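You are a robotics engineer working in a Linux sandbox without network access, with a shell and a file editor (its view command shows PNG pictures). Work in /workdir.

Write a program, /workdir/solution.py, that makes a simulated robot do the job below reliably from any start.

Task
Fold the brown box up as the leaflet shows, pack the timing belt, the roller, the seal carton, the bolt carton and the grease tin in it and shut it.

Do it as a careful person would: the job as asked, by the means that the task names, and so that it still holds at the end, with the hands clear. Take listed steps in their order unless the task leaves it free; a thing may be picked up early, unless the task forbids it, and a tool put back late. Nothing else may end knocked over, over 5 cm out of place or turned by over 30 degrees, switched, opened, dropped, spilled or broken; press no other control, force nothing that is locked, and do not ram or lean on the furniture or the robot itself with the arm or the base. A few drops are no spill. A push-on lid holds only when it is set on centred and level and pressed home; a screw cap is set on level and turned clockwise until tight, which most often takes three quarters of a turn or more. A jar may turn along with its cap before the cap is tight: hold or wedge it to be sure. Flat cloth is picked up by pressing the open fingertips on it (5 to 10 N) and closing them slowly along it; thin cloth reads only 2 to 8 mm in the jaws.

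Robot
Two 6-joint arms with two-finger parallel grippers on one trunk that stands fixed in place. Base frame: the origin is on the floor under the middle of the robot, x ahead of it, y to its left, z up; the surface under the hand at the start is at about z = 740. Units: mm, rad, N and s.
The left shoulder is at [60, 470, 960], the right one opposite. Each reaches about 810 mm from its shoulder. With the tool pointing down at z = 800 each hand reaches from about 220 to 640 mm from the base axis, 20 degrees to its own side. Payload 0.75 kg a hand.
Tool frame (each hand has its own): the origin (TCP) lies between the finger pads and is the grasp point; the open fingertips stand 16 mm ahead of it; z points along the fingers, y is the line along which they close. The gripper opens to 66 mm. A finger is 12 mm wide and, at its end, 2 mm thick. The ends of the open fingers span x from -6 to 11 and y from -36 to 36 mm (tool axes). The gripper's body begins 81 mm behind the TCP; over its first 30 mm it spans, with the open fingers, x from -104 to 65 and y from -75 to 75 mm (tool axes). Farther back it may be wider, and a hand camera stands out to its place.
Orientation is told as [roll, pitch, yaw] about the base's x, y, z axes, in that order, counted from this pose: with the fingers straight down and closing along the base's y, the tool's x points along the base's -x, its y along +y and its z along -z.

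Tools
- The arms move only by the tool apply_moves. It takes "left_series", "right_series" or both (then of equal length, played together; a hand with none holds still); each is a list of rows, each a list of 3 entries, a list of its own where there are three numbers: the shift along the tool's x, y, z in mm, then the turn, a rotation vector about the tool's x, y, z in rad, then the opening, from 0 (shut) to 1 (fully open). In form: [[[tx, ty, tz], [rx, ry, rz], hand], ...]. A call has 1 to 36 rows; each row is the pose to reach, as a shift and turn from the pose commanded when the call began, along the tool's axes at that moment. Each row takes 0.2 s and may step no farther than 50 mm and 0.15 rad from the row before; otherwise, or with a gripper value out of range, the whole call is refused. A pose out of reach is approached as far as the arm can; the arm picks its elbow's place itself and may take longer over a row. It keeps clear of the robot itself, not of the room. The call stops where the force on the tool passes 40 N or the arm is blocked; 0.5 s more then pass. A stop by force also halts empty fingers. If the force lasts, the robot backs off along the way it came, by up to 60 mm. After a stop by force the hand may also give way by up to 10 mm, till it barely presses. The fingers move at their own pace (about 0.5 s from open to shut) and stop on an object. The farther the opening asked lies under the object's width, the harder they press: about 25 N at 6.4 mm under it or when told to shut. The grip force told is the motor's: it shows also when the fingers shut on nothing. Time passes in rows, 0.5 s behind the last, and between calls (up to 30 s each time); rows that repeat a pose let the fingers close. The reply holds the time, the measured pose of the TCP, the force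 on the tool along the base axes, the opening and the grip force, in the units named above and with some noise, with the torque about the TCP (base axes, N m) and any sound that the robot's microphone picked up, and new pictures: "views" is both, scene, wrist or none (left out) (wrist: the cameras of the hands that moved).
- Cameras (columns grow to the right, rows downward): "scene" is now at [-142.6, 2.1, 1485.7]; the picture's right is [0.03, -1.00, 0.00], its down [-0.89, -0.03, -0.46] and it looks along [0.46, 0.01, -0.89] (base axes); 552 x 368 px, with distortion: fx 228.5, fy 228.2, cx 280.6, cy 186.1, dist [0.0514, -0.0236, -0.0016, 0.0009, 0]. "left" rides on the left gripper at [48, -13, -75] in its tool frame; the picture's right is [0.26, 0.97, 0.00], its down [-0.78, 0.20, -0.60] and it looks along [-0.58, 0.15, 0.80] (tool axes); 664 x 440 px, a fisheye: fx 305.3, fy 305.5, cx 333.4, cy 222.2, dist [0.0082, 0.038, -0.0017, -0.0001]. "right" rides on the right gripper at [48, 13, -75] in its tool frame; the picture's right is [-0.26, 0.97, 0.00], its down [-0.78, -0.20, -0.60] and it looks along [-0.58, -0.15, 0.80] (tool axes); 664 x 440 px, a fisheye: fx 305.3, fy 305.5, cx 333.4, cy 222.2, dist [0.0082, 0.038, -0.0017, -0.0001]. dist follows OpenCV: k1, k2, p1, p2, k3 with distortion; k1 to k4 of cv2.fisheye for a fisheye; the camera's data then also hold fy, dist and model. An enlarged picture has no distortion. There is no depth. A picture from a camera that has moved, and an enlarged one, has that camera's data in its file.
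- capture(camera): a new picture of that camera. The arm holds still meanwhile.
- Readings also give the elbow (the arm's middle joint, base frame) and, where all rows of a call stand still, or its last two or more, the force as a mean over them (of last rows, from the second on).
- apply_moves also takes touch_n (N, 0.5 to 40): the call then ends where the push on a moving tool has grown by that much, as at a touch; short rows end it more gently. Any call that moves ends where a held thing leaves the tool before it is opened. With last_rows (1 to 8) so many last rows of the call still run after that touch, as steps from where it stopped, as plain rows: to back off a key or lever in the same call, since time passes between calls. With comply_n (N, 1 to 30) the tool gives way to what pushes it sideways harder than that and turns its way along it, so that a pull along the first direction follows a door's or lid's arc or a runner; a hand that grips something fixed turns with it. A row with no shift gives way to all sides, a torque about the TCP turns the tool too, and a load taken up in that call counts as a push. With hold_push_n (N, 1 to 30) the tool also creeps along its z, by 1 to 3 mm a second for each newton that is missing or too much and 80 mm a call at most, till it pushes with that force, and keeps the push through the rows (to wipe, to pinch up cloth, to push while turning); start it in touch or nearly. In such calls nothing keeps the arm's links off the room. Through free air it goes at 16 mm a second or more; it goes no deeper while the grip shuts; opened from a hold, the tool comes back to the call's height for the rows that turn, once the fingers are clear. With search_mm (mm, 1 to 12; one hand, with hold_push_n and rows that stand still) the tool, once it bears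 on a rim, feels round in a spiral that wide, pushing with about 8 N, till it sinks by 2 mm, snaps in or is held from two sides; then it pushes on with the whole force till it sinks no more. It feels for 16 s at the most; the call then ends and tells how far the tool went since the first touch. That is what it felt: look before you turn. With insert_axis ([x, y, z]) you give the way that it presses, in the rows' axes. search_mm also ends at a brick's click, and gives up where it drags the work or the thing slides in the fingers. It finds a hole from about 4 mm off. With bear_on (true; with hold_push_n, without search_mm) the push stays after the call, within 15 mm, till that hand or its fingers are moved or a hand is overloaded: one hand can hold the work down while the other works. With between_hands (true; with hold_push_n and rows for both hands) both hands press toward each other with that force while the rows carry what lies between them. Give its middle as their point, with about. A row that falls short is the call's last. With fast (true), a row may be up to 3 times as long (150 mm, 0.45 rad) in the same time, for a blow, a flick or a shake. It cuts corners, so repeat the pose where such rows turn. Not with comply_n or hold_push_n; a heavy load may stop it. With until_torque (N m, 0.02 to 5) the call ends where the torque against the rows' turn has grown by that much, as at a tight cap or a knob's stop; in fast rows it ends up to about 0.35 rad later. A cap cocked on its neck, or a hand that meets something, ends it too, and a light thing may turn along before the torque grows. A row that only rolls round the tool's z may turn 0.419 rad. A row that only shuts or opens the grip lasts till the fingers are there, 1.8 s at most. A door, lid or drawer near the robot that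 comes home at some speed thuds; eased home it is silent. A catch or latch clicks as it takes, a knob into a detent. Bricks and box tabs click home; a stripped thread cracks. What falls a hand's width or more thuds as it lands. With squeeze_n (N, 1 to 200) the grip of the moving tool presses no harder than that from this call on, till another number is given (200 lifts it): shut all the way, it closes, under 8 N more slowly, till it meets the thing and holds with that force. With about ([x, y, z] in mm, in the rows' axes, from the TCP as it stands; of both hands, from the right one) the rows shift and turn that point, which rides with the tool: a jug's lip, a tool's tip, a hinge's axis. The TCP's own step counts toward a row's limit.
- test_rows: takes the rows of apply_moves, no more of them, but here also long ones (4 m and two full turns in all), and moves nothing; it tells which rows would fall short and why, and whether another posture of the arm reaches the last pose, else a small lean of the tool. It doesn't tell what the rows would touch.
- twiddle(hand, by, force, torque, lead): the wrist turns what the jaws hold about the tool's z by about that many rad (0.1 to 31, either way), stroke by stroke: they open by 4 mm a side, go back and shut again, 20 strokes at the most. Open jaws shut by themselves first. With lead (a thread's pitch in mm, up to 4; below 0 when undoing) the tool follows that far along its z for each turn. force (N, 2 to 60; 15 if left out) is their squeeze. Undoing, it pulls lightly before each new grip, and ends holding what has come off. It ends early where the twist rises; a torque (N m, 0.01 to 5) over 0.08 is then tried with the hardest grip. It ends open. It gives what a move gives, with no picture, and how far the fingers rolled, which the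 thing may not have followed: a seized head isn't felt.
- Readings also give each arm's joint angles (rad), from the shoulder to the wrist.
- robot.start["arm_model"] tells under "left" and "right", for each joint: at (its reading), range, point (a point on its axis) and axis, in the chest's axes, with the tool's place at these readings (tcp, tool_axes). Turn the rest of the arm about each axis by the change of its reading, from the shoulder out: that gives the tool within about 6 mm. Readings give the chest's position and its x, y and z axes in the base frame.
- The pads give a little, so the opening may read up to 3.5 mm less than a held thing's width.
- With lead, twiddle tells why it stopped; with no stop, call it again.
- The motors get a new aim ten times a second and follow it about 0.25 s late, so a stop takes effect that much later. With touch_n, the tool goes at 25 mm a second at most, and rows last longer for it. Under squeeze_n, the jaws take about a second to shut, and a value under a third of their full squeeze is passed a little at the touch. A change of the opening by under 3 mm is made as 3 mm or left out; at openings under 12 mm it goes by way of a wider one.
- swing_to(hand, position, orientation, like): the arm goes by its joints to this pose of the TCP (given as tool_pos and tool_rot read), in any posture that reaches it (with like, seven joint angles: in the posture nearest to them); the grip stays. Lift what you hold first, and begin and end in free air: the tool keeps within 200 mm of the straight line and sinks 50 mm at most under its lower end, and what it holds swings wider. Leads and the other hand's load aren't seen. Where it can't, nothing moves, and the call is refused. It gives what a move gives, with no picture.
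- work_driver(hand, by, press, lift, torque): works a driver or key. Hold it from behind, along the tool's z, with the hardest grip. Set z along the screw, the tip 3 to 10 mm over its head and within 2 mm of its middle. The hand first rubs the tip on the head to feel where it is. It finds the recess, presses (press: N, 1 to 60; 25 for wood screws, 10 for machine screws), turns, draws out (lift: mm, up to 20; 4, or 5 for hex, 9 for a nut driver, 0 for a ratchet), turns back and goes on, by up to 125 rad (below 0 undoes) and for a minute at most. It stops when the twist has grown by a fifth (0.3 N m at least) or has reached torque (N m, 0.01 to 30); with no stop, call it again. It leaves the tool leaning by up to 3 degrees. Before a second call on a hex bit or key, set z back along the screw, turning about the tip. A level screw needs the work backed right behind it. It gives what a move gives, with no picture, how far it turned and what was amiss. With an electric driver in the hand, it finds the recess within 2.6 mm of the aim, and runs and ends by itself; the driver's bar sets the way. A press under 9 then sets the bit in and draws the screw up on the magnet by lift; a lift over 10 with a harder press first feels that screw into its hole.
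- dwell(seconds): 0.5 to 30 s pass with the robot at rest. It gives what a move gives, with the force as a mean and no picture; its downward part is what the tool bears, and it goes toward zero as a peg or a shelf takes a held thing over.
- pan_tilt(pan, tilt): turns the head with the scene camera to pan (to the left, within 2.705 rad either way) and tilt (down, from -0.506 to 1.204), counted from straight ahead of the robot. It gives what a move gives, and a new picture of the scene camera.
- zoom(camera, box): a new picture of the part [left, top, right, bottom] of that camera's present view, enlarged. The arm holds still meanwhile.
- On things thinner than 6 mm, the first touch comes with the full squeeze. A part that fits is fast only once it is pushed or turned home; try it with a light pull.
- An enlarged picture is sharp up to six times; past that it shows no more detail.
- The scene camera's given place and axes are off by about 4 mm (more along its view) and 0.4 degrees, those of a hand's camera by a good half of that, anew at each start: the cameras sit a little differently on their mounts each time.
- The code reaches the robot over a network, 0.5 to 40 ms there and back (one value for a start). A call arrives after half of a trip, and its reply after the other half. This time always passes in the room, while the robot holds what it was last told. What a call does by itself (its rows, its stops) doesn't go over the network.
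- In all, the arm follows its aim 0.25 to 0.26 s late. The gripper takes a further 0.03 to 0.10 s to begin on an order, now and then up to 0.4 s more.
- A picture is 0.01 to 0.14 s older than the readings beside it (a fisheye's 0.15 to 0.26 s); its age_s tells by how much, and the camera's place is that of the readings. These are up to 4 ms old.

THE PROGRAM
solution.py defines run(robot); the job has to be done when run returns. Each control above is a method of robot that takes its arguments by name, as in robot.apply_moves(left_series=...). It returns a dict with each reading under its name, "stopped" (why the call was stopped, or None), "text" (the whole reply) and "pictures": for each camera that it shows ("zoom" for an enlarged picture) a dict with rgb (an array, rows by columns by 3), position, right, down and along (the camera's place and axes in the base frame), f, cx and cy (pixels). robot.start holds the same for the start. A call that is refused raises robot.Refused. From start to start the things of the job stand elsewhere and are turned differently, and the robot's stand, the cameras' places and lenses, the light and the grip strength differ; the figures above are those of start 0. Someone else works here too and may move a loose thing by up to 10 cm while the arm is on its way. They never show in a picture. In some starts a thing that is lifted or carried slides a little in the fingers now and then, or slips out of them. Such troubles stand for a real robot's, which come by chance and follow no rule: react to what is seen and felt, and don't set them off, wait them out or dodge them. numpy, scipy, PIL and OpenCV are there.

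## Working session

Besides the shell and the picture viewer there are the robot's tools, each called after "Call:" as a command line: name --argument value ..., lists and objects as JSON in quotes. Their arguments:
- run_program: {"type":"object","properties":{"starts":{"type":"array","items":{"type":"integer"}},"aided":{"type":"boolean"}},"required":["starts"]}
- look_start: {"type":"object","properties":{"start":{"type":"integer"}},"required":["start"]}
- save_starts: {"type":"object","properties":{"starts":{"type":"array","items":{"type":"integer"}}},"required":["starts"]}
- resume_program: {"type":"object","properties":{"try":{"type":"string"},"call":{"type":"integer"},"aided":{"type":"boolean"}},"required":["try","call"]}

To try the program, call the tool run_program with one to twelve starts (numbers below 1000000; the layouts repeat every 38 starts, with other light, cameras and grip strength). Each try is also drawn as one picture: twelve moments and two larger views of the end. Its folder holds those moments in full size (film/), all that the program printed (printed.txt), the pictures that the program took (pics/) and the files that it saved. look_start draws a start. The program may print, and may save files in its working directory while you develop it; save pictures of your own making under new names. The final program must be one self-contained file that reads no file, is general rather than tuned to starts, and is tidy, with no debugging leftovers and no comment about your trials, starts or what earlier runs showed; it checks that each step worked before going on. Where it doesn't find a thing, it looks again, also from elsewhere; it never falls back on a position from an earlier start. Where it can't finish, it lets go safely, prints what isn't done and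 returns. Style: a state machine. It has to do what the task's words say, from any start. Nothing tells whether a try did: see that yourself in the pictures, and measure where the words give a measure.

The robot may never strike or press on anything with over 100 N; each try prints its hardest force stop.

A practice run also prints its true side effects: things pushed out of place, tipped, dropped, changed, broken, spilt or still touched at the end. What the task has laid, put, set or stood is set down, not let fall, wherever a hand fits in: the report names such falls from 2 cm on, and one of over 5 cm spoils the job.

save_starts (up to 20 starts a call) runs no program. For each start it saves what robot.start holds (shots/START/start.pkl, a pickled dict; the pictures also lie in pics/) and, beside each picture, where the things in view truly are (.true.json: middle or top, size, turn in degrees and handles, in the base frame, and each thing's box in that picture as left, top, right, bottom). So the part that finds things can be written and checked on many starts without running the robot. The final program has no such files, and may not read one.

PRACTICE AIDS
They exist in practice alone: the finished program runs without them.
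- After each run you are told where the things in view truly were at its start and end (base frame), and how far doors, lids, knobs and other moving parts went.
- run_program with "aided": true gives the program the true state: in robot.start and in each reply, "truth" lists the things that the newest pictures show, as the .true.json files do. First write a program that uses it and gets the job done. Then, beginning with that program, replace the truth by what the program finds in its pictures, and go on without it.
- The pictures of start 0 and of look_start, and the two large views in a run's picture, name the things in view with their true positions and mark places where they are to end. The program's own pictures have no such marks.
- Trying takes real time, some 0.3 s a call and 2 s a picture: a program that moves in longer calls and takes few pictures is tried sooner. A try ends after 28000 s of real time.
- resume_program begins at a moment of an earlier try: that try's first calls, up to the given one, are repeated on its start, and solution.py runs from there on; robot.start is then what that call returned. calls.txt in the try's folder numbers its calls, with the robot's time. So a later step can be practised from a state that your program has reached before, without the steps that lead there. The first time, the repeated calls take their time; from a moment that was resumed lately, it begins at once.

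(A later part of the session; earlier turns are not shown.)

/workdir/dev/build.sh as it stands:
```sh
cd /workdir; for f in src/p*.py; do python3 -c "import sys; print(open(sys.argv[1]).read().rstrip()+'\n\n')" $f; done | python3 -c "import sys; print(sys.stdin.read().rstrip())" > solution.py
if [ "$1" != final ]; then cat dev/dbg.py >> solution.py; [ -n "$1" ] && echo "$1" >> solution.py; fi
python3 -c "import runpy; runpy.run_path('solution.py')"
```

```bash
cd /workdir && sed -n 1560,1890p solution.py
```

```text
        arm.wait(1)
        arm.move(*(way(bend)._replace(push=ZERO) for bend in (70, 58, 47, 37)))
        self.lift_off(arm, 200, 26)

    def peg(self, back, lid, along, lean, force=0):
        """The shut fingertips behind the lid, this far along it; their flank bears on its edge while it is low."""
        box, flank = self.bench.box, 102 - lean
        point = lid_point(back, lid, along, -6)
        if flank > back + lid:
            point = lid_point(back, lid, LID, -6) - (LID - along) * heading(flank)
        return Way(box.at(0, *point), box.tool(-EX, lean * EY), 0, box.axes @ np.r_[0, force * heading(back + lid + 90)])

    def swing_lid(self, arm, stages):
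        """Push the lid up and over from behind, through those of these stages that lie ahead of it."""
        box = self.bench.box
        back, lid = box.angles['back wall'], box.angles['lid']
        ahead = [stage for stage in stages if sum(stage[:2]) > back + lid + 5] or stages[-1:]
        first = self.peg(back, lid, *ahead[0][2:4])
        behind = box.axes @ np.r_[0, heading(max(0, back + lid - 90))]
        arm.travel(Way(first.tip + 50 * behind, first.axes, 0), self.bench.solids(box=True))
        arm.move(first, step=15)
        for way in (self.peg(*stage) for stage in ahead):
            arm.move(way, step=15)
            if np.linalg.norm(arm.tip() - way.tip) > 14:
                raise Trouble('the lid is stuck')
        arm.wait(4)
        self.bench.expect(back_wall=90, lid=stages[-1][1])

    def tuck_flap(self, arm, backstop):
        """With one finger on the lid and one on the flap, bend the flap in and steer it down behind the front wall."""
        box, opening, bias = self.bench.box, 48, np.zeros(3)

        def on_flap(lid, flap, radius=28):
            return lid_point(90, lid, LID, 0) + radius * heading(90 + lid + flap) + 2 * heading(lid + flap)

        def way(lid, front, forward=0, down=1):
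            along = [lid_point(90, lid, s, -2.5) for s in np.arange(100, LID, 0.25)]
            rear = min(along, key=lambda p: abs(np.linalg.norm(p - front) - opening) + 1000 * (p[0] < front[0]))
            lean = np.degrees(np.arctan2(*(rear - front)[::-1]))
            return Way(box.at(0, *rear) + bias, box.tool(EY, -lean * EY), opening, box.axes @ (0, forward, -down))

        first = way(72, on_flap(72, min(48, box.angles['flap'] - 6)))
        arm.travel(Way(first.tip + 60 * UP, first.axes, opening), self.bench.solids(box=True), 1)
        bias += arm.descend(first._replace(push=ZERO), (45, 30, 15), 1).tip - first.tip
        arm.move(first._replace(tip=first.tip + bias), finger=1, step=5)

        stop = Way(box.at(0, 106, 38), box.tool(-EX, 45 * EY), 0)
        backstop.move(Way(backstop.tip() + 10 * UP, stop.axes, 0), stop._replace(tip=stop.tip + 45 * UP))
        stop = backstop.descend(stop, (30, 15))
        backstop.move(stop, Way(stop.tip - 8.5 * box.axes[:, 1], stop.axes, 0, -2 * box.axes[:, 1], 4))

        def gets_to(lid, front, forward=0, down=1):
            rows = arm.line([way(lid, front, forward, down)], 1, step=5, turn=0.04)
            counter = Way(stop.tip - 8.5 * box.axes[:, 1], stop.axes, 0, -(2 + forward) * box.axes[:, 1], len(rows))
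            self.body.play({arm: rows, backstop: backstop.line([counter])})
            error = way(lid, front).tip - bias - arm.tip(1)
            if error[2] > -5:
                bias[:] += 0.4 * error
            return error[2] > -5

        for flap, forward in (60, 1), (80, 3), (104, 4.5):
            gets_to(72, on_flap(72, flap), forward)
        for farther in (0, 3, 6, 9):
            gets_to(76, on_flap(76, 104, 27) + (farther, 0), 5 + farther / 3)
            if gets_to(80, (farther - 78, 58), 5.5 + farther / 3) and gets_to(83, (-84, 58), 1):
                break
        else:
            raise Trouble('the flap does not go in behind the front wall')
        for stage in (87, (-89, 56), 0, 2), (90, (-89, 52), 0, 4), (90, (-89, 52), 0, 6):
            gets_to(*stage)
        arm.shift(80 * UP)
        backstop.move(Way(backstop.tip() + box.axes @ (0, 30, 10), stop.axes, 0), step=5)
        self.bench.expect(back_wall=90, lid=90, flap=90)


# The front wall's, its top's and the inner wall's angles; the wrist's lean; the opening; how far behind the edge
# the finger pushes; the push on the card and the push toward the box; the share of the error that is taken up.
FRONT_ROLL = (
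    ((10, 12, 10), 46, 0, 8, 1, 2, 0),
    ((24, 15, 22), 46, 0, 8, 2, 2, 0.7),
    ((45, 17, 24), 44, 20, 12, 3, 0, 0),
    ((60, 20, 25), 42, 50, 14, 3, 0, 0.7),
    ((70, 26, 27), 40, 66, 14, 3, 0, 0.7),
    ((75, 36, 33), 35, 66, 14, 3, 0, 0.7),
    ((78, 50, 44), 28, 66, 13, 4, 0, 0),
    ((80, 64, 54), 17, 58, 11, 5, 0, 0),
    ((83, 75, 63), 10, 44, 10, 5, 0, -1),
    ((86, 84, 73), 5, 27, 10, 4, 2, -1),
    ((90, 90, 90), 0, 5, 12, 0, 3, 0),
)
# The back wall's and the lid's angles, how far along the lid the fingertips are, the wrist's lean, the push.
LID_UP = ((28, 10, 150, 48, 1), (47, 13, 150, 48, 1), (62, 14, 150, 48, 1), (76, 14, 140, 48, 1), (90, 12, 130, 45, 1))
LID_OVER = (*LID_UP, (90, 35, 120, 42, 1), (90, 48, 115, 42, 1), (90, 58, 100, 44, 1), (90, 70, 70, 48, 2))


def lid_point(back, lid, along, inside):
    """Y and height of a point `along` the lid from its crease and `inside` it."""
    return (HALF_Y, 1.5) + WALL * heading(back) + along * heading(back + lid) + inside * heading(back + lid + 90)


# How an item is held: the angle between the closing line and the item's length, and the lean about that line.
Grip = namedtuple('Grip', 'across lean')
# What folding needs free, as corners in the box frame: the blank with room for fingers, and for the front roll.
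ELBOW_ROOM = (((-178, -215), (178, 330)), ((-110, 0), (110, 385)), ((0, -350), (90, 0)))
BLANK = (((-155, -150), (155, 310)), ((-105, -200), (105, 358)))


def intrudes(item, box, areas, margin=0):
    flat = np.array([box.local(np.r_[point, TABLE])[:2] for point in (*item.outline(), item.foot[:2])])
    return any(((flat + margin > low) & (flat - margin < high)).all(1).any() for low, high in areas)


class Carrying(Hands):
    """Picking the items up and setting them down."""

    @staticmethod
    def grasp(item, grip, opening=OPEN):
        closing = np.r_[heading(np.degrees(item.turn) + grip.across), 0]
        axes = rotation(closing * np.radians(grip.lean)) @ tool_axes(closing)
        return Way(item.foot + 14 * UP - 4 * axes[:, 2] / axes[2, 2], axes, opening)

    def reach(self, arm, way):
        return arm.ease([way._replace(tip=way.tip + 80 * UP), way], Solids(self.bench.furniture))

    def rate(self, arm, item, grip, spare, things, margin):
        """How well the arm gets at an item with this grip, opened this much wider: 1 is with ease, 0 only just."""
        way = self.grasp(item, grip, item.size[1] + spare)
        ease = self.reach(arm, way)
        if ease > 0:
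            hand = arm.spheres(arm.solve(way), way.opening)
            ease += min(0, *(things.distance(hand + (0, 0, z, 0)) - margin for z in (0, 40, 80))) / 6
        return ease

    def plan(self, item, goals):
        """The best arm, grip and goal for taking an item to one of these goals, and their rating."""
        bench, best = self.bench, (0, None, None, None)
        walls = Solids(bench.box.solids()[1:])
        things = Solids([*bench.box.solids()[1:], *(other.solid() for other in bench.items.values() if other is not item)])
        ways_across = () if item.tipped else range(90, 450, {'round': 30, 'square': 90}.get(item.kind.shape, 180))
        for arm, across, lean in product(self.body.arms, ways_across, (0, 10, -10, 20, -20, 30, -30, 40, -40)):
            grip, cost = Grip(across, lean), 0.005 * abs(lean)
            rating = self.rate(arm, item, grip, 14, things, 2 - 5 * bench.in_box(item)) if 1 - cost > best[0] else 0
            for rank, goal in goals(grip) if rating - cost > best[0] else ():
                both = min(rating, self.rate(arm, goal, grip, 8, walls, -2)) - cost - rank
                if both > best[0]:
                    best = both, arm, grip, goal
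        return best

    def slot(self, item):
        """The item at its place in the box, or a little off it where other items crowd it."""
        box, kind = self.bench.box, item.kind
        turn = box.place[2] + np.pi / 2 * kind.closing[0]
        others = [other.outline() for other in self.bench.contents() if other is not item]
        fingers = np.array([(1, 1), (-1, 1), (-1, -1), (1, -1)]) * (8, kind.size[1] / 2 + 14) @ yaw(turn)[:2, :2].T

        def placed(shift):
            return Item(item.name, box.at(*np.add(kind.slot, shift), CARD), turn)

        def room(shift):
            there = placed(shift)
            return (min([7, self.bench.wall_gap(there) - 5] + [gap(there.outline(), other) for other in others])
                    + min([0] + [gap(fingers + there.foot[:2], other) for other in others]) - 0.3 * np.hypot(*shift))

        return placed(max(product(range(-10, 11, 2), repeat=2), key=room))

    @staticmethod
    def either_way(goal):
        """A goal turned so that the fingers close across it, whichever way the item is held."""
        return lambda grip: [(0, Item(goal.name, goal.foot, goal.turn + np.radians(way - grip.across))) for way in (90, 270)]

    def free_spot(self, item, boxes):
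        """Whether an item would stand on bare table there, clear of other items and of the box at all these places."""
        return (self.bench.on_table(item)
                and all(Solids([other.solid()]).distance(item.spheres()) > 35
                        for other in self.bench.items.values() if other.name != item.name)
                and not any(intrudes(item, box, BLANK, 12) for box in boxes)
                and not intrudes(item, boxes[-1], ELBOW_ROOM, 25))

    def parking(self, item, boxes):
        """The item at a few free places on its own side of the table, the handy ones first."""
        side = np.sign(item.foot[1] - boxes[-1].place[1])
        handy = (item.foot + 2 * np.array([400, side * 430, TABLE])) / 3
        feet = grid((260, 150 if side > 0 else -620), (700, 620 if side > 0 else -150), 20).reshape(-1, 3)
        spots = []
        for foot in sorted(feet, key=lambda foot: np.linalg.norm(foot - handy)):
            if len(spots) < 12 and all(np.linalg.norm(foot - spot.foot) > 50 for spot in spots):
                turned = (Item(item.name, foot, turn) for turn in np.radians((0, 90, 180, 270)))
                spots += [spot for spot in turned if self.free_spot(spot, boxes)]
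        return lambda grip: [(np.linalg.norm(spot.foot - handy) / 1000, spot) for spot in spots]

    def pick(self, arm, item, grip):
        """Look at the item once more from close by, take it and lift it. Returns where it was."""
        bench, way = self.bench, self.grasp(item, grip)
        arm.travel(way._replace(tip=way.tip + 75 * unit(UP - way.axes[:, 2])), bench.solids(box=True))
        found = bench.spot(bench.wrist(arm), [item.name], item.foot[:2] - 110, item.foot[:2] + 110, keen=True)
        seen, period = bench.items[item.name], {'round': 1e-3, 'square': np.pi / 2}.get(item.kind.shape, np.pi)
        if not seen.tipped:
            seen.turn += period * round((item.turn - seen.turn) / period)
            if not found or np.linalg.norm(seen.foot - item.foot) > 15 or abs(seen.turn - item.turn) > 0.2:
                doubted, bench.doubted = bench.doubted, item.foot
                if np.linalg.norm(doubted - item.foot) > 6:
                    raise Trouble(f'the {item.name} is not where it was')
                seen = bench.items[item.name] = item     # the head has seen it at this place twice
        way = self.grasp(seen, grip, item.size[1] + 14)
        if seen.tipped or self.reach(arm, way) < -1:
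            self.park()
            self.tug(seen, [bench.box])
            raise Trouble(f'the {item.name} ' + ('had tipped over' if seen.tipped else 'lay out of reach'))
        way = arm.descend(way, (45, 30, 18, 6))
        arm.move(way, way._replace(opening=0, rows=4), squeeze_n=200)
        if not -7 < arm.width - item.size[1] < 4:
            raise Trouble(f'the {item.name} is not in the fingers')
        place, axes = arm.forward(arm.row.joints)[:2]
        arm.load = np.c_[(seen.spheres()[:, :3] - place) @ axes, seen.spheres()[:, 3]]
        del bench.items[item.name]
        return seen

    def set_down(self, arm, goal, grip, height):
        """Carry the held item to its goal, lower it till it bears and let go."""
        way = self.grasp(goal, grip, 0)
        arm.travel(way._replace(tip=way.tip + height * UP), self.bench.solids(box=True), margin=min(15, height / 2))
        if not -7 < arm.width - goal.size[1] < 6:
            arm.load = arm.load[:0]
            raise Trouble(f'the {goal.name} slipped out of the fingers')
        way = arm.descend(way, np.arange(height - 10, 3, -14))
        arm.move(way._replace(push=-3 * UP, rows=4))
        self.bench.items[goal.name], arm.load = goal, arm.load[:0]
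        way = way._replace(opening=min(OPEN, arm.width + 9))
        arm.move(way._replace(rows=4), way._replace(tip=way.tip + 75 * UP))

    def carry(self, item, arm, grip, goal):
        """Take an item to its goal; if that fails with the item still held, put it back."""
        source = self.pick(arm, item, grip)
        height = 72 if self.bench.in_box(source) or self.bench.in_box(goal) else 44
        try:
            arm.shift(height * UP)
            self.set_down(arm, goal, grip, height)
        except Trouble:
            if len(arm.load) and arm.width > item.size[1] - 7:
                arm.shift(max(0, TABLE + 90 - arm.tip()[2]) * UP)
                self.set_down(arm, source, grip, height)
            raise

    def tug_step(self, arm, item, boxes):
        """A short straight way for an item toward open table within easy reach."""
        bench = self.bench
        others = [other.solid() for other in bench.items.values() if other is not item]
        things = Solids([*bench.furniture, *bench.box.solids(), *others])

        def room(step):
            return things.distance(item.moved(step + 8 * UP).spheres())

        def merit(step):
            there = item.moved(step)
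            return (200 * bench.on_table(there) + 60 * self.free_spot(there, boxes) + 2 * min(room(step), 30)
                    - abs(np.linalg.norm((there.foot - arm.shoulder)[:2]) - 430))

        sideways = np.degrees(item.turn) + np.array([90, 270])
        ways = product(sideways, [45]) if item.tipped else product(range(0, 360, 15), (25, 50, 90))
        steps = [length * np.r_[heading(way), 0] for way, length in ways]
        steps = [step for step in steps if (item.foot + step)[0] > max(bench.edge, 225) + 25
                 and all(room(share * step) > min(0, room(ZERO)) - 1 - 8 * item.tipped for share in (0.15, 0.4, 0.7, 1))]
        if not steps:
            raise Trouble(f'the {item.name} cannot be reached')
        return max(steps, key=merit)

    def tug(self, item, boxes):
        """Draw an item that can't be gripped to a better place: hooked from behind, or else by its top.

        Drawn sideways by its top, an item that stands on its edge lies down.
        """
        bench, arm = self.bench, self.left if item.foot[1] > boxes[-1].place[1] else self.right
        step, card, opening = self.tug_step(arm, item, boxes), Solids(bench.box.solids()), 0 if item.tipped else 20
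        inward = unit((arm.shoulder - item.foot) * (1, 1, 0))
        behind = unit(step) * (22 + 1 / np.abs(2 * unit(step) @ yaw(item.turn) / item.size).max())
        hands = [(sign * np.cross(UP, toward), lean, toward) for toward in (yaw(swing) @ inward for swing in (0, -0.6, 0.6))
                 for sign in (1, -1) for lean in (0, 20, 35, 43, 50)]
        hands += [(sign * axis, 0, inward) for sign in (1, -1) for axis in bench.box.axes.T[:2]]

        def ways(option):
            (closing, lean, toward), hooked = option
            tip = item.foot + (item.size[2] + 5 * np.sin(np.radians(lean))) * UP - hooked * (behind + 13 * UP)
            start = Way(tip, tool_axes(closing, lean * toward), opening)
            return [start, start._replace(tip=tip + step + 10 * hooked * unit(step))]

        def liking(option):
            (_, lean, toward), hooked = option
            poses = [q for q in map(arm.solve, ways(option)) if q is not None]
            crowding = min([0] + [card.distance(arm.spheres(q, opening)) - 6 * hooked for q in poses]) / 3
            return hooked - 0.005 * lean + toward @ inward - 1 + crowding

        del bench.items[item.name]
        option = self.easiest(arm, product(hands, [0] if item.tipped else [1, 0]), ways, liking)
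        (start, end), hooked = ways(option), option[1]
        self.approach(arm, start._replace(tip=start.tip + 45 * UP))
        bias, press = arm.descend(start, (38, 22 if hooked else 10)).tip - start.tip, 6 * (hooked - 1) * UP
        arm.move(start._replace(tip=start.tip + bias, push=press),
                 end._replace(tip=end.tip + bias, push=2 * unit(step) + press), step=6)
        self.lift_off(arm)
        bench.items[item.name] = item.moved(step)

    def locate(self, name):
        """Find an item afresh: from the head, else with the hands' cameras from several places."""
        bench = self.bench
        if not bench.find_items([name], keen=True):
            return bench.items[name]
        for arm, (x, y) in product(self.body.arms, ((330, 400), (520, 400), (330, 200), (500, 200), (380, 60), (450, 60))):
            way = Way(np.array([x, -arm.sign * y, TABLE + 170]), tool_axes(EY, -20 * EX), OPEN)
            way = way._replace(axes=tool_axes(-EY, 5 * EX)) if x < 400 else way
            if arm.ease([way], bench.solids(box=True)) > 0.3:
                arm.travel(way, bench.solids(box=True))
                found = bench.spot(bench.wrist(arm), [name], keen=True)
                self.park(arm)
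                if found:
                    return bench.items[name]
        bench.items.pop(name, None)
        raise Trouble(f'the {name} cannot be found')

    def put_aside(self, item, boxes):
        rating, *how = self.plan(item, self.parking(item, boxes))
        if rating > 0.1:
            self.carry(item, *how)
        else:
            self.tug(item, boxes)
        self.park()


# ------------------------------------------------------------------------------------------- the job

LOCKED = (*FRONT, 'far side', 'near side', 'far front ear', 'near front ear')
TRIES = 9
```

```bash
cd /workdir && sed -n 1886,2184p solution.py
```

```text
# ------------------------------------------------------------------------------------------- the job

LOCKED = (*FRONT, 'far side', 'near side', 'far front ear', 'near front ear')
TRIES = 9


class Job(Folding, Carrying):
    """The state machine. A state that works leads to the next; one that fails leads by 'recover' back to itself."""

    def __init__(self, robot):
        body = Body(robot)
        super().__init__(body, Bench(body))
        self.states = {
            'survey the table': self.survey,
            'calibrate the arms': self.calibrate,
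            **{f'raise the {end} side': partial(self.side, end) for end in ('far', 'near')},
            **{f'fold the {end} {row} ear in': partial(self.ear, end, row)
               for end in ('near', 'far') for row in ('back', 'front')},
            'bend the inner wall': self.inner_wall,
            'lock the front wall': self.front,
            **{f'raise the {end} wing': partial(self.wing, end) for end in ('far', 'near')},
            'raise the flap': self.flap,
            'slide the box between the hands': self.centre,
            'raise the lid': self.raise_lid,
            **{f'pack the {name}': partial(self.pack, name) for name in KINDS},
            'shut the box': self.shut,
        }
        self.todo, self.failures = list(self.states), Counter()

    def run(self):
        state = self.todo[0]
        while state != 'end':
            state = self.recover() if state == 'recover' else self.attempt(state)
        print('Not done: ' + ', '.join(self.todo) + '.' if self.todo else 'The box is folded, packed and shut.')

    def attempt(self, state):
        try:
            self.states[state]()
        except Exception as trouble:
            print(f'Failed to {state}: {trouble}.')
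            self.failures[state] += 1
            return 'recover'
        self.todo.remove(state)
        return self.todo[0] if self.todo else 'end'

    def recover(self):
        """Take the hands out of the work; then try again, or give up."""
        for _ in range(3):
            try:
                for arm in sorted(self.body.arms, key=lambda arm: -arm.tip()[2]):
                    if arm.tip()[2] < TABLE + 240:
                        self.withdraw(arm)
                self.park()
                break
            except Exception as trouble:
                print(f'Failed to clear the hands: {trouble}.')
        return self.todo[0] if self.failures[self.todo[0]] < TRIES else 'end'

    # ---- getting ready

    def survey(self):
        self.park()
        self.bench.survey()

    def calibrate(self):
        """Photograph the flat blank from many poses of each hand; this tells the joints' and cameras' errors."""
        bench, random = self.bench, np.random.default_rng(sum(self.failures.values()))
        views = [bench.look()]
        for arm, span in (self.right, (-170, 30)), (self.left, (30, 280)):
            ways, solids = [], bench.solids(box=True)
            for x, y, z, turn, way_of_lean, lean in random.uniform((-130, span[0], 60, -50, -25, 0),
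                                                                   (110, span[1], 150, 140, 115, 40), (300, 6)):
                axes = tool_axes(np.r_[heading(90 + arm.sign * turn), 0], -lean * np.r_[heading(arm.sign * way_of_lean), 0])
                way = Way(bench.box.at(x, y, z), axes, OPEN)
                if len(ways) < 10 and arm.ease([way], solids, room=40) > 0.8:
                    ways.append(way)
            for way in sorted(ways, key=lambda way: arm.solve(way)[5]):
                arm.travel(way, solids, margin=25)
                views.append(bench.wrist(arm))
            self.park(arm)
        before = bench.box
        bench.look()
        if np.linalg.norm(bench.box.origin - before.origin) > 3:
            raise Trouble('the blank has been moved')
        bench.box, bench.errors = fit_cameras(views, bench.box)
        for arm in self.body.arms:
            arm.set_offsets(bench.errors[arm.name][6:])
        bench.survey()

    def bring(self, goal, low, high, areas=()):
        """Drag the box to `goal` unless it stands between `low` and `high`; clear its way and these areas of items."""
        bench = self.bench
        for _ in range(12):
            self.park()
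            bench.spot(bench.look())
            for name in sorted(KINDS.keys() - bench.items.keys()):
                self.locate(name)
            place = bench.box.place
            there = np.all((place >= low) & (place <= high))
            boxes = [bench.box.changed(share * (goal - place) * (not there)) for share in np.linspace(0.2, 1, 5)]
            in_way = [item for item in bench.items.values() if intrudes(item, boxes[-1], areas)
                      or not there and any(intrudes(item, box, BLANK) for box in boxes)]
            if in_way:
                self.put_aside(self.locate(in_way[0].name), boxes)
            elif there:
                return
            else:
                self.drag(boxes[-1])
        raise Trouble('the box does not come to its place')

    def prepare(self, near=0, far=142, turn=0, farthest=406, landing=0):
        """Make room for folding work that reaches this far from the box's middle toward and away from the robot.

        A finger is to come down on the table as far as `landing` in front of the box's middle.
        """
        landing += self.bench.edge
        low, high = max(PLATFORM_EDGE + near, landing, 345), min(self.bench.leaflet[0] - far, max(farthest, landing + 14))
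        low = min(low, high - 8)
        spare = min(7, (high - low) / 2)
        self.bring((np.clip(402, low + spare, high - spare), -60, turn), (low, -68, turn - 0.04), (high, -52, turn + 0.04),
                   ELBOW_ROOM)

    def release(self, holder):
        self.park(holder.other)
        self.lift_off(holder)

    # ---- folding

    @staticmethod
    def side_flap(end):
        return Flap(f'{end} side', np.array([SIDES[end] * HALF_X, -50, 0]), -SIDES[end] * EX, WALL, -10 * EY, 0.35, 12, 154)

    def side(self, end):
        if end == 'far':
            self.prepare(far=163, farthest=392)
        elif self.bench.leaflet[0] > 548:
            self.prepare(near=211, landing=168)
        else:
            self.prepare(near=207, far=128, turn=0.09)
        self.hold(self.left, (-28 if end == 'far' else 0, 55), EX, 40, OPEN, 26)
        self.raise_flap(self.right, self.side_flap(end), 84, -80, (f'{end} front ear', f'{end} back ear'))
        self.release(self.left)

    def ear(self, end, row):
        name, arm, y = f'{end} {row} ear', *((self.right, -1) if row == 'front' else (self.left, 1))
        self.prepare(**{end: 158 if end == 'far' else 193})
        if row == 'front':
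            self.hold(self.left, (0, 42), EX, 40, 52, 26)
        else:
            self.hold(self.right, (0, -20), -EX, -25, 30, 26)
        for top in (146, 149, 152, None):
            angle = self.peer(arm, 115 * y, name)[name]
            if angle > 72:
                return self.release(arm.other)
            if top:
                self.bench.expect(**{name: self.turn_ear(arm, SIDES[end], y, angle, top + 3 * y)})
        raise Trouble(f'the {name} does not stay in')

    def inner_wall(self):
        self.prepare()
        flap = Flap('inner wall', np.array([-15, -143, 0]), EY, 49.3, ZERO, 0, 0, 0)
        for vigour in (5, 5, 7, 9, 9):
            angles = self.peer(self.right, -160, 'wall top')
            bend = angles['wall top'] + angles['inner wall']
            if bend > 12:
                return
            bend = self.pinch(self.right, flap, bend * (bend > 4), vigour, inset=9, farthest=40)
            self.bench.expect(wall_top=bend / 2, inner_wall=0)
        raise Trouble('the inner wall does not stay up')

    def front_stands(self):
        angles = self.peer(self.right, -120, *FRONT, height=110)
        stands = angles['front wall'] > 80 and sum(map(angles.get, FRONT)) > 200
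        if stands:
            self.bench.expect(**dict.fromkeys(LOCKED, 90))
        return stands

    def front(self):
        bench, right, x = self.bench, self.right, 45
        self.park()
        bench.look(*FRONT)
        self.prepare(far=170)
        self.hold(self.left, (0, 45), EX, 40, 8, 26)
        if self.front_stands():
            self.approach(right, Way(bench.box.at(x, -80, 22), bench.box.tool(EY), 40))
        else:
            for end in SIDES:
                angle = self.peer(right, -80, f'{end} side')[f'{end} side']
                if angle < 88:
                    self.sweep(right, self.side_flap(end), angle, 96)
            angles = self.peer(right, -150, *FRONT, height=110)
            self.body.clicks = 0
            (self.shove_front if sum(map(angles.get, FRONT)) > 130 else self.roll_front)(right, x)
            bench.expect(**dict.fromkeys(LOCKED, 90))
        self.lock_front(right, x, self.left)
        if self.body.clicks:
            self.seat_front()
        self.park(self.left)
        if not (self.front_stands() and self.body.clicks):
            raise Trouble('the tabs did not click into their slots')
        bench.bent -= set(LOCKED)

    def wing(self, end):
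        if end == 'far':
            self.prepare(far=150)
        else:
            self.prepare(near=208, far=115, landing=156)
        self.hold(self.right, (-45 if end == 'far' else 0, 164), EX, -36, 20, 24)
        lean = EY * (4 if end == 'far' else 10)
        flap = Flap(f'{end} wing', np.array([SIDES[end] * WING_X, 272, 0]), -SIDES[end] * EX, 40, lean, 0.28, 10, 158)
        self.raise_flap(self.left, flap, 88, 290)
        self.release(self.right)

    def flap(self):
        """The flap is bent only part of the way: its spring against the front wall is what keeps the lid shut."""
        self.prepare(far=115)
        self.hold(self.right, (-35, 164), EX, -36, 20, 24)
        self.raise_flap(self.left, Flap('flap', np.array([0, 312.7, 0]), -EY, FLAP, ZERO, 0.3, 10, 96), 46, 320)
        self.release(self.right)

    # ---- packing and shutting

    def centre(self):
        self.bring((371, -15, 0), (365, -35, -0.07), (388, 5, 0.07))

    def pack(self, name):
        """Set an item down at its place in the box. One that has fallen in is taken up again, if that can be done."""
        bench, set_down = self.bench, False
        for attempt in range(7):
            self.park()
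            bench.look()
            item = self.locate(name)
            goal, inside = self.slot(item), bench.in_box(item) and not item.tipped
            if inside and set_down and np.linalg.norm(item.foot[:2] - goal.foot[:2]) < 9 and bench.wall_gap(item) > 5:
                return
            rating, *how = self.plan(item, self.either_way(goal))
            if inside and (set_down and rating < 0.1 or attempt + self.failures[f'pack the {name}'] > 4):
                return
            if rating > 0.1:
                self.carry(item, *how)
                set_down = True
            else:
                self.put_aside(item, [bench.box])
        raise Trouble(f'the {name} does not get into the box')

    def opening(self):
        """Measure how far the lid has come round, from 0 (flat on the table) to 180 degrees (shut)."""
        self.bench.look(*BACK)
        return sum(map(self.bench.box.angles.get, BACK))

    def raise_lid(self):
        """Bring the back wall upright, with the lid on it. Let go, it springs half of the way back."""
        self.park()
        self.opening()
        self.hold(self.right, (0, -10), EX, -24, 30, 26)
        for _ in range(3):
            if self.opening() > 12:
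                break
            self.peer(self.left, 115)
            for side in SIDES.values():
                self.turn_ear(self.left, side, 1, 72, 104)
            self.peer(self.left, 280, 'near wing')
            self.lift_lid(self.left)
            self.bench.expect(back_wall=12, lid=12)
            self.park(self.left)
        else:
            raise Trouble('the lid does not stay up')
        self.swing_lid(self.left, LID_UP)
        self.left.move(self.peg(70, 8, 140, 48), self.peg(40, 0, 150, 48), self.peg(28, 0, 190, 48), step=15)
        self.bench.expect(back_wall=48, lid=6)
        self.release(self.right)
        self.park()
        self.opening()
        if self.bench.box.angles['back wall'] < 20:
            raise Trouble('the back wall did not come up')

    def shut(self):
        bench = self.bench
        self.park()
        self.opening()
        if bench.box.angles['lid'] < 40:
            bench.expect(flap=min(54, bench.box.angles['flap']))
            for side in SIDES.values():
                self.spread(self.right, side)
                bench.look()
            self.park()
        self.swing_lid(self.left, LID_OVER)
        bench.look('lid')
        self.tuck_flap(self.right, self.left)
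        self.park()
        self.right.wait(5)
        bench.look('lid', 'flap')
        if bench.agreement < 0.93 or sum(map(bench.box.angles.get, BACK)) < 175 or bench.box.angles['flap'] < 42:
            raise Trouble('the lid does not stay shut')


def run(robot):
    Job(robot).run()
```

```bash
cd /workdir && cp solution.py dev/final_154.py && cat dev/x3.py && sh dev/build.sh "MAX_FAIL=12;RUN='152';HIDE={'seal carton':(0,262),'bolt carton':(150,250)};exec(open('/workdir/dev/x3.py').read())" && grep "^== " runs/152_start95/printed.txt | tail -9
```

```text
def EXP(job):
    b = job.bench
    job.park(); b.look()
    for name, spot in HIDE.items():
        item = job.locate(name)
        for dy in range(0, 80, 6):
            goals = lambda grip: [(0, Item(name, b.box.at(spot[0], spot[1] + dy, 0), t)) for t in np.radians(np.arange(0, 360, 30))]
            rating, *how = Carrying_plan(job, item, goals)
            if rating > 0.3: break
        print('hide', name, dy, rating)
        before = item.foot.copy()
        job.carry(item, *how); job.park()
        b.items[name].foot = before
    Job.run(job)
def Carrying_plan(job, item, goals):
    bench, best = job.bench, (0, None, None, None)
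    things = Solids([*bench.box.solids()[1:], *(o.solid() for o in bench.items.values() if o is not item)])
    for across, lean in product(range(90, 450, {'round': 90, 'square': 90}.get(item.kind.shape, 180)), (0, 20, -20, 30, -30, 40, -40)):
        grip = Grip(across, lean); r = job.rate(job.left, item, grip, 14, things, 2)
        for _, goal in goals(grip) if r > best[0] else ():
            both = min(r, job.rate(job.left, goal, grip, 8, things, 4))
            if both > best[0]: best = both, job.left, grip, goal
    return best
== raise the flap @call 697 t=1310
== slide the box between the hands @call 747 t=1416
== raise the lid @call 763 t=1456
== pack the timing belt @call 821 t=1566
== pack the roller @call 843 t=1595
== pack the seal carton @call 865 t=1627
== pack the bolt carton @call 887 t=1660
== pack the grease tin @call 910 t=1697
== shut the box @call 934 t=1740
```

Call:
resume_program --try "152_start95" --call 865 --aided true

```text
start 95: the program ran to its end; ended at 2105 s after 234 calls; force stops 0; side effects: none; picture: runs/155_start95/film.png
truly, at the start (base frame, mm): brown box middle [328.0, -68.0, 741.0], turned 25.0 degrees; timing belt middle [495.0, -430.0, 753.0], turned -20.0 degrees; brown box inside top [327.0, -67.0, 743.0], turned 25.0 degrees; roller middle [358.0, -466.0, 753.0], turned -18.0 degrees; seal carton middle [400.0, 382.0, 751.0], turned 116.0 degrees; bolt carton middle [616.0, 185.0, 752.0], turned -31.0 degrees; grease tin middle [496.0, 230.0, 752.0], turned 154.0 degrees; brown box front wall middle [377.0, -173.0, 741.0], turned to -0.0 degrees (shut 90.0, open 0.0); brown box wall top middle [388.0, -198.0, 741.0], turned to -0.0 degrees (shut 90.0, open 0.0); brown box inner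 wall middle [400.0, -222.0, 741.0], turned to -0.0 degrees (shut 90.0, open 0.0); brown box right lid wing middle [336.0, 189.0, 741.0], turned to 0.0 degrees (shut 90.0, open 0.0); brown box right front ear middle [491.0, -121.0, 741.0], turned to -0.0 degrees (shut 90.0, open 0.0); brown box right back ear middle [393.0, 89.0, 741.0], turned to 0.0 degrees (shut 90.0, open 0.0); brown box left front ear middle [264.0, -228.0, 741.0], turned to -0.0 degrees (shut 90.0, open 0.0); brown box lid middle [232.0, 137.0, 741.0], turned to -0.0 degrees (shut 90.0, open 0.0); brown box back wall middle [279.0, 37.0, 741.0], turned to -0.0 degrees (shut 90.0, open 0.0)
truly, at the end (base frame, mm): brown box middle [377.0, -25.0, 741.0], turned 0.0 degrees; brown box inside top [377.0, -23.0, 743.0], turned 0.0 degrees; grease tin middle [442.0, 12.0, 755.0], turned -85.0 degrees; vice jaw middle [183.0, -830.0, 950.0], slid to -0.0 (shut 0.0, open 80.0); scrap tray middle [425.0, 660.0, 753.0], turned -90.0 degrees
truly, parts that move: brown box front wall turns from 90 (shut) to 0 (open) degrees: -0 at the start, -0 to 89.4 on the way, 89.4 at the end; brown box wall top turns from 90 (shut) to 0 (open) degrees: -0 at the start, -0 to 94.2 on the way, 93.9 at the end; brown box inner wall turns from 90 (shut) to 0 (open) degrees: -0 at the start, -0 to 85.2 on the way, 85.2 at the end; brown box right lid wing turns from 90 (shut) to 0 (open) degrees: 0 at the start, 0 to 88.8 on the way, 88.8 at the end; brown box right front ear turns from 90 (shut) to 0 (open) degrees: -0 at the start, -0 to -0 on the way, -0 at the end; brown box right back ear turns from 90 (shut) to 0 (open) degrees: 0 at the start, 0 to 90 on the way, 89.4 at the end; brown box left front ear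 turns from 90 (shut) to 0 (open) degrees: -0 at the start, -0 to 89.6 on the way, 89.6 at the end; brown box lid turns from 90 (shut) to 0 (open) degrees: -0 at the start, -0 to 92.8 on the way, 92.8 at the end
```

View /workdir/runs/155_start95/film.png

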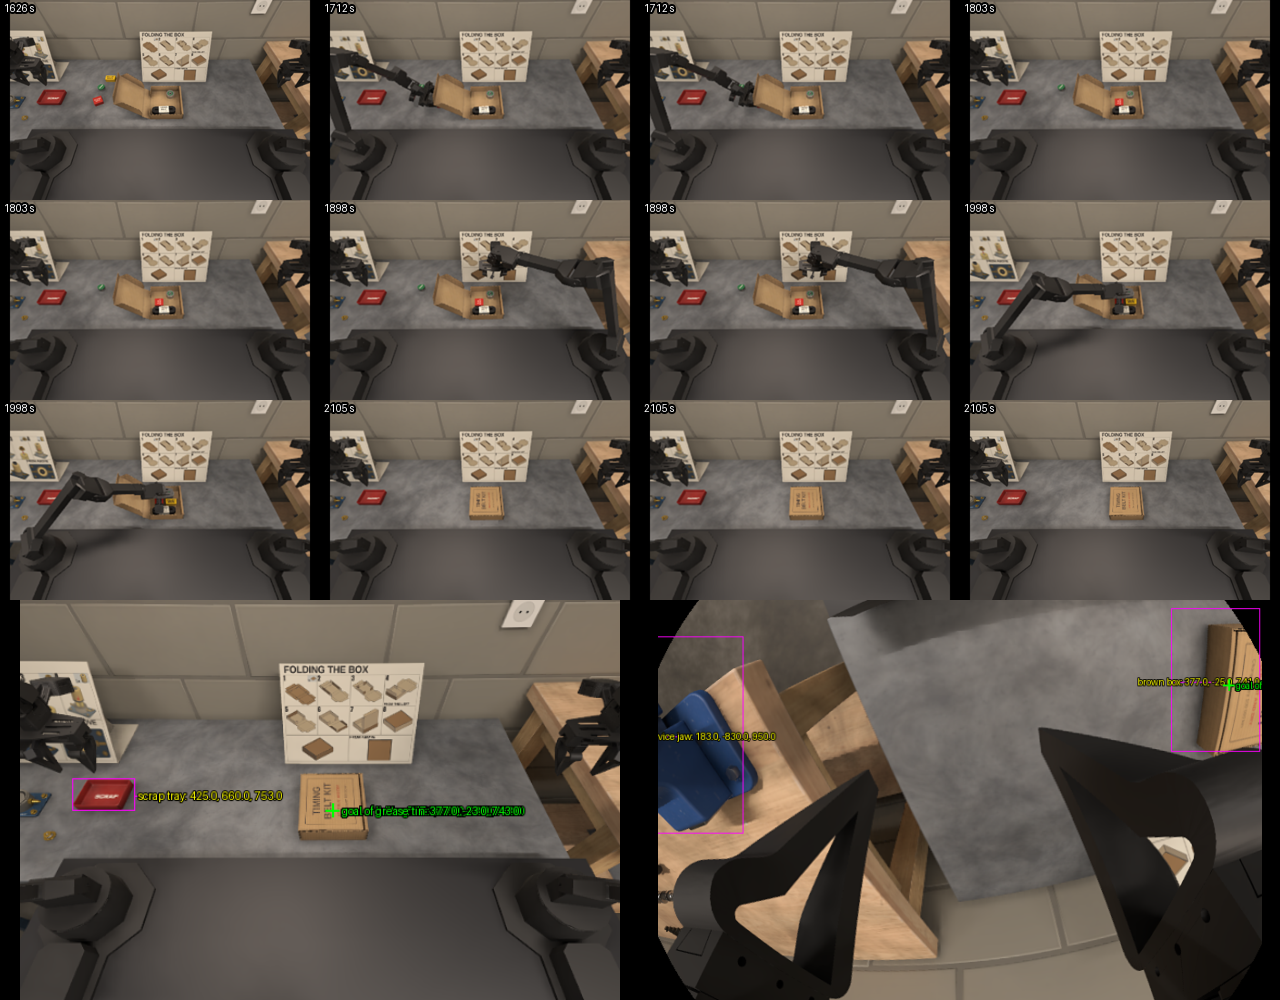

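```bash
cd /workdir && cut -c1-220 runs/155_start95/printed.txt | tail -30; echo; grep -n -i "front ear" runs/152_start95/printed.txt | cut -c1-260 | tail -20; cat dev/dbg.py
```

```text
  look5[992] s q=0.99 at [383.7 -19.    1.9] err [2.3 3.2 0.2]
  spot sK bolt carton MISSING ([532.0, 227.0, 752.0], 0)
  spot sK bolt carton MISSING ([532.0, 227.0, 752.0], 0)
  spot sK bolt carton MISSING ([532.0, 227.0, 752.0], 0)
  spot lK bolt carton MISSING ([532.0, 227.0, 752.0], 0)
  spot lK bolt carton [532.  232.9 740. ] [-0.   5.9  1.4]
  plan[1003] ('bolt carton', 0.85, 'left', (270, 30), array([387.7, -49.9, 743. ]))
  spot lK bolt carton [532.5 232.9 740. ] [0.5 5.9 1. ]
  look6[1022] s q=0.99 at [383.7 -19.    1.9] err [2.3 3.2 0.2]
  spot sK bolt carton [389.1 -51.  743. ] [3.1 3.  1.8]
== pack the grease tin @call 1024 t=1970
  look7[1025] s q=0.99 at [383.7 -19.    1.9] err [2.3 3.2 0.2]
  spot sK grease tin [499.3 386.7 740. ] [-2.7  1.7 26. ]
  plan[1026] ('grease tin', np.float64(0.8), 'left', (150, 30), array([444.4,  21. , 743. ]))
  spot lK grease tin [501.2 390.9 740. ] [-0.8  5.9 26. ]
  look8[1045] s q=0.99 at [383.7 -19.    1.9] err [2.3 3.2 0.2]
  spot sK grease tin [447.   19.3 743. ] [ 2.   3.3 -6. ]
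== shut the box @call 1047 t=2009
  look9[1048] s q=0.99 at [383.7 -19.    1.9] err [2.3 3.2 0.3] bw=37/37 l=6/7
  spread[1054] w=14.8 fw=89 wt=94 iw=85 bw=36 fs=90 fbe=88 fwg=89 ns=90
  look10[1055] s q=0.99 at [384.9 -20.2   1.6] err [2.1 3.2 0.3]
  spread[1061] w=14.8 fw=89 wt=94 iw=85 bw=36 fs=90 fbe=88 ns=90 nbe=90 nw=89
  look11[1062] s q=0.99 at [379.  -21.    0.7] err [2.4 3.4 0.4]
  swing_lid[1074] w=0.0 bw=90 l=67 flap=51 fs=90 fbe=90 fwg=89 ns=90 nbe=90 nw=89
  look12[1075] s q=0.98 at [379.2 -20.9   0.7] err [2.6 3.5 0.4] l=67/67
  tuck_flap[1095] w=47.5 fw=89 wt=94 iw=85 bw=87 l=93 flap=87 fbe=89 fwg=89 nbe=89
  look13[1099] s q=0.97 at [379.2 -21.9   0.8] err [2.  3.3 0.3] l=92/93 flap=62/87
The box is folded, packed and shut.
final 
                                                                                                                                                                                                                            

48:== fold the near front ear in @call 314 t=604
56:== fold the far front ear in @call 375 t=722


# ======== debug add-on
import pickle as _pk, glob as _gl, time as _tm, sys as _sys
np.set_printoptions(precision=1, suppress=True, linewidth=200)
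_SEEN = {}; _N = [0]; _LOOKS = []; _JOB = []
STOP_AT = None
def _tn(n):
    n = n.replace('near', 'left').replace('far', 'right').replace('wing', 'lid wing')
    return 'brown box ' + ('lid flap' if n == 'flap' else n)
def _short(n): return ''.join(w[0] for w in n.split()) if n not in ('flap','far wing') else {'flap':'flap','far wing':'fwg'}[n]
class _R:
    def __init__(s, r): s.r = r; s.start = r.start; s.Refused = r.Refused; s.now = {}; s.clock = r.start['clock']; s.note(r.start)
    def note(s, rep):
        s.now = {t['name']: t for t in rep.get('truth', [])}; _SEEN.update(s.now); s.clock = rep.get('clock', s.clock)
    def __getattr__(s, k):
        def call(**kw):
            rep = getattr(s.r, k)(**kw); _N[0] += 1; s.note(rep)
            if k == 'apply_moves' and globals().get('FILM') and _N[0] >= FILM: s.note(s.r.zoom(camera='scene', box=[130, 90, 400, 290])); _N[0] += 1
            if k == 'apply_moves':
                for l in rep['text'].split('\n'):
                    if l.startswith(('stopped', 'heard')) or 'out of reach' in l: print(f'   NOTE[{_N[0]}]', l.replace('; the commanded pose is now the measured one','').replace(' (the readings are from after the stop)','')[:200], _where())
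            return rep
        return call
def _where():
    f = _sys._getframe(); out = []
    while f:
        if f.f_code.co_name not in ('_where','call','play','_play','move','run','attempt','_attempt','<module>','_run_code','_run_module_as_main','_w'): out.append(f'{f.f_code.co_name}:{f.f_lineno}')
        f = f.f_back
    return ' '.join(out[:3])
def _true_box(now):
    if 'brown box' not in now: return None
    c = now['brown box']; A = [(0, 0)]; P = [c['centre'][:2]]
    for n, p in (('left side', (-101.5, 0)), ('right side', (101.5, 0)), ('front wall', (0, -91.6)), ('back wall', (0, 91.6))):
        if 'brown box ' + n in now: A.append(p); P.append(now['brown box ' + n]['pivot'][:2])
    A = np.array(A, float); P = np.array(P, float); a = A - A.mean(0); p = P - P.mean(0); y0 = np.radians(c['yaw'])
    y = np.arctan2((a[:, 0] * p[:, 1] - a[:, 1] * p[:, 0]).sum() + 3000 * np.sin(y0), (a * p).sum() + 3000 * np.cos(y0))
    return np.r_[P.mean(0) - yaw(y)[:2, :2] @ A.mean(0), y]
def _angs(names=None):
    now = _JOB[0].body.robot.now
    return ' '.join(f"{_short(n)}={now[_tn(n)]['now']:.0f}" for n in (names or PANELS) if _tn(n) in now and 'now' in now[_tn(n)] and (names or abs(now[_tn(n)]['now']) > 1.5))
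_fit = fit_box; _LAST = {}
def fit_box(views, box, loose=(), bent=()):
    out = _fit(views, box, loose, bent); _LAST.update(views=views, box=box, loose=tuple(loose), bent=tuple(bent), q=out[1]); return out
_look = Bench.look; _vinit = View.__init__
def _vi(s, picture, *a):
    _vinit(s, picture, *a); s.rgb = picture['rgb']; s.gain = None
View.__init__ = _vi
def look(s, *loose, arm=None):
    before = s.box
    try: return _look(s, *loose, arm=arm)
    finally:
        r = s.body.robot; tb = _true_box(_SEEN); b = s.box; k = len(_LOOKS); _LOOKS.append(0)
        tr = {n: _SEEN[_tn(n)]['now'] for n in PANELS if 'now' in _SEEN.get(_tn(n), {})}
        show = [n for n in PANELS if n in loose or abs(b.angles[n] - tr.get(n, b.angles[n])) > 6]
        print(f'  look{k}[{_N[0]}] {arm.name[0] if arm else "s"} q={_LAST["q"]:.2f} at', b.place * (1, 1, 57.3), 'err', None if tb is None else (b.place - tb) * (1, 1, 57.3),
              *[f'{_short(n)}={b.angles[n]:.0f}/{tr.get(n, np.nan):.0f}' for n in show])
        V = [dict(name=v.name, rgb=cv2.imencode('.png', v.rgb)[1], place=v.place, axes=v.axes, focal=v.focal, centre=v.centre, lens=v.lens, free=cv2.imencode('.png', np.uint8(v.free))[1]) for v in _LAST['views']]
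        _pk.dump(dict(views=V, place=before.place, angles=before.angles, loose=loose, bent=_LAST['bent'], true=(tb, tr), got=(b.place, b.angles)), open(f'look{k:03d}.pkl', 'wb'))
Bench.look = look
_spot = Bench.spot
def spot(s, view, names=KINDS, *a, **k):
    found = _spot(s, view, names, *a, **k)
    if len(names) == 1:
        n = list(names)[0]; t = _SEEN.get(n)
        print(f'  spot {view.name[0]}{"K" * bool(k.get("keen"))} {n}', *([f'STANCE{s.items[n].stance}/{t and t.get("tilt")}'] if found and (s.items[n].stance or t and t.get('tilt')) else []), *((s.items[n].foot, None if t is None else np.r_[s.items[n].foot[:2] - t['centre'][:2], (np.degrees(s.items[n].turn) - t['yaw'] + 45) % 90 - 45]) if found else ('MISSING', t and (t['centre'], t.get('tilt')))))
    return found
Bench.spot = spot
def _wrap(cls, name, show):
    f = getattr(cls, name)
    def _w(s, *a, **k):
        out = f(s, *a, **k); print(f'  {name}[{_N[0]}]', show(s, out, *a, **k)); return out
    setattr(cls, name, _w)
_wrap(Carrying, 'plan', lambda s, o, item, goals: (item.name, round(o[0], 2), o[1] and o[1].name, o[2] and tuple(o[2]), o[3] and o[3].foot))
for _n in ('spread', 'swing_lid', 'tuck_flap', 'lift_lid', 'roll_front', 'shove_front', 'lock_front', 'seat_front'): _wrap(Folding, _n, lambda s, o, arm=None, *a, **k: f'w={(arm or s.right).width:.1f} ' + _angs())
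_wrap(Hands, 'drag', lambda s, o, goal: goal.place)
_wrap(Carrying, 'tug', lambda s, o, item, b: item.foot)
_wrap(Bench, 'map_table', lambda s, o: (s.leaflet, s.edge, [(b.centre + b.half * (1, 1, 1))[1].round() for b in s.furniture[-3:-2]], [(b.centre - b.half)[1].round() for b in s.furniture[-2:-1]], {k[:4]: v.foot[:2].round().tolist() for k, v in s.items.items()}, {k: np.r_[e[:3], np.degrees(e[6:])] for k, e in s.errors.items() if e.any()}))
_play0 = Body.play
def _play(s, plans, **o):
    want = {a: rows[-1] for a, rows in plans.items()}
    try: return _play0(s, plans, **o)
    finally:
        out = [f'{_N[0]} {_where()}']
        for a in s.arms:
            row = want.get(a, a.row); P, A = a.forward(row.joints)[:2]; w = P + A @ fingertip(0)
            if a in want or row.push.any(): out.append(f"| {a.name[0]}{'*' if a in want else ' '} at {(w - (0, 0, TABLE)).round()} err {(a.tip() - w).round(1)} push {row.push.round()} F {np.array(s.last[a.name + '_ft_force']).round()} w {a.width:.1f}/{row.opening:.0f} g {s.last[a.name + '_grasp_force']:.0f}")
        with open('moves.txt', 'a') as f: f.write(' '.join(out) + ' # ' + _angs() + '\n')
Body.play = _play
def _state(job):
    b = job.bench; plain = lambda v: {k: x for k, x in v.__dict__.items() if k not in ('view', 'body', 'kind')}
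    return dict(arms=[dict(offsets=a.offsets, sent=a.sent, row=tuple(a.row)) for a in job.body.arms], todo=list(job.todo), errors=b.errors, bent=set(b.bent), leaflet=b.leaflet, edge=b.edge,
                box=b.box and (b.box.place, b.box.angles), furniture=[tuple(x) for x in b.furniture], items=[(i.name, i.foot, i.turn, i.stance) for i in b.items.values()],
                overview=b.overview and {k: v for k, v in plain(b.overview).items() if k not in ('colours', 'rgb')}, plan=b.floor_plan and plain(b.floor_plan), last={k: v for k, v in job.body.last.items() if k != 'pictures'}, n=_N[0], seen=dict(_SEEN))
def _restore(job, d):
    b = job.bench
    for a, x in zip(job.body.arms, d['arms']): a.offsets, a.sent, a.row = x['offsets'], x['sent'], Row(*x['row'])
    job.todo = [s for s in job.states if list(job.states).index(s) >= list(job.states).index(globals().get('FROM') or d['todo'][0])]
    b.errors, b.bent, b.leaflet = d['errors'], d['bent'], d['leaflet']; b.box = Box(*d['box'][0], d['box'][1]); b.furniture = [Solid(*x) for x in d['furniture']]; b.clutter = (b.furniture[-2].centre - b.furniture[-2].half)[1]
    b.items = {i[0]: Item(*i) for i in d['items']}; b.overview = View.__new__(View); b.overview.nearest = 0; b.overview.__dict__.update(d['overview']); b.floor_plan = Patch.__new__(Patch); b.floor_plan.__dict__.update(d['plan'])
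    job.body.last = d['last']; _N[0] = d['n']; _SEEN.update(d['seen']); b.edge = d.get('edge') or (262 if d['leaflet'][0] > 650 else 195)
_attempt0 = Job.attempt
def _attempt(s, state):
    s.right.wait(0.2); L = s.body.last
    print(f'== {state} @call {_N[0]} t={L["clock"]:.0f}')
    _pk.dump(_state(s), open(f"st_{L['clock']:.1f}_{L['right_tool_pos'][0]:.0f}.pkl", 'wb'))
    if state == STOP_AT or sum(s.failures.values()) >= MAX_FAIL: return 'end'
    return _attempt0(s, state)
Job.attempt = _attempt
MAX_FAIL = 4
def run(robot):
    r = _R(robot); job = Job(r); _JOB.append(job)
    if r.clock > 1:
        fs = sorted(_gl.glob(f'/workdir/runs/{globals().get("RUN", "")}*/st_*.pkl'), key=lambda f: (-abs(float(f.split('st_')[1].split('_')[0]) - r.clock), f)); _restore(job, _pk.load(open(fs[-1], 'rb'))); print('restored', fs[-1], r.clock)
    if globals().get('RESYNC'):
        for a in job.body.arms:
            P = np.array([280., -a.sign * 500, 1036]); job.body.last = r.swing_to(hand=a.name, position=P.tolist(), orientation=[0, 0, 0]); a.sent = P, FINGERS_DOWN
            a.row = a.row._replace(joints=a.joints(), push=ZERO)
    try: (globals().get('EXP') or Job.run)(job)
    finally: print('final', _angs()); print(' ' * 2500)
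_anchor0 = Arm.anchor
def _anchor(s):
    e = lambda a: (a.tip() - a.forward(a.row.joints)[0] - a.axes @ fingertip(0)).round(1)
    before = e(s), e(s.other), s.other.force.round(), s.body.last['clock']
    _anchor0(s)
    print(f'  anchor[{_N[0]}] {s.name} err {before[0]} -> {e(s)} other {before[1]} -> {e(s.other)} F {before[2]} -> {s.other.force.round()} w {s.width} dt {s.body.last["clock"] - before[3]:.1f}', _where())
Arm.anchor = _anchor
```

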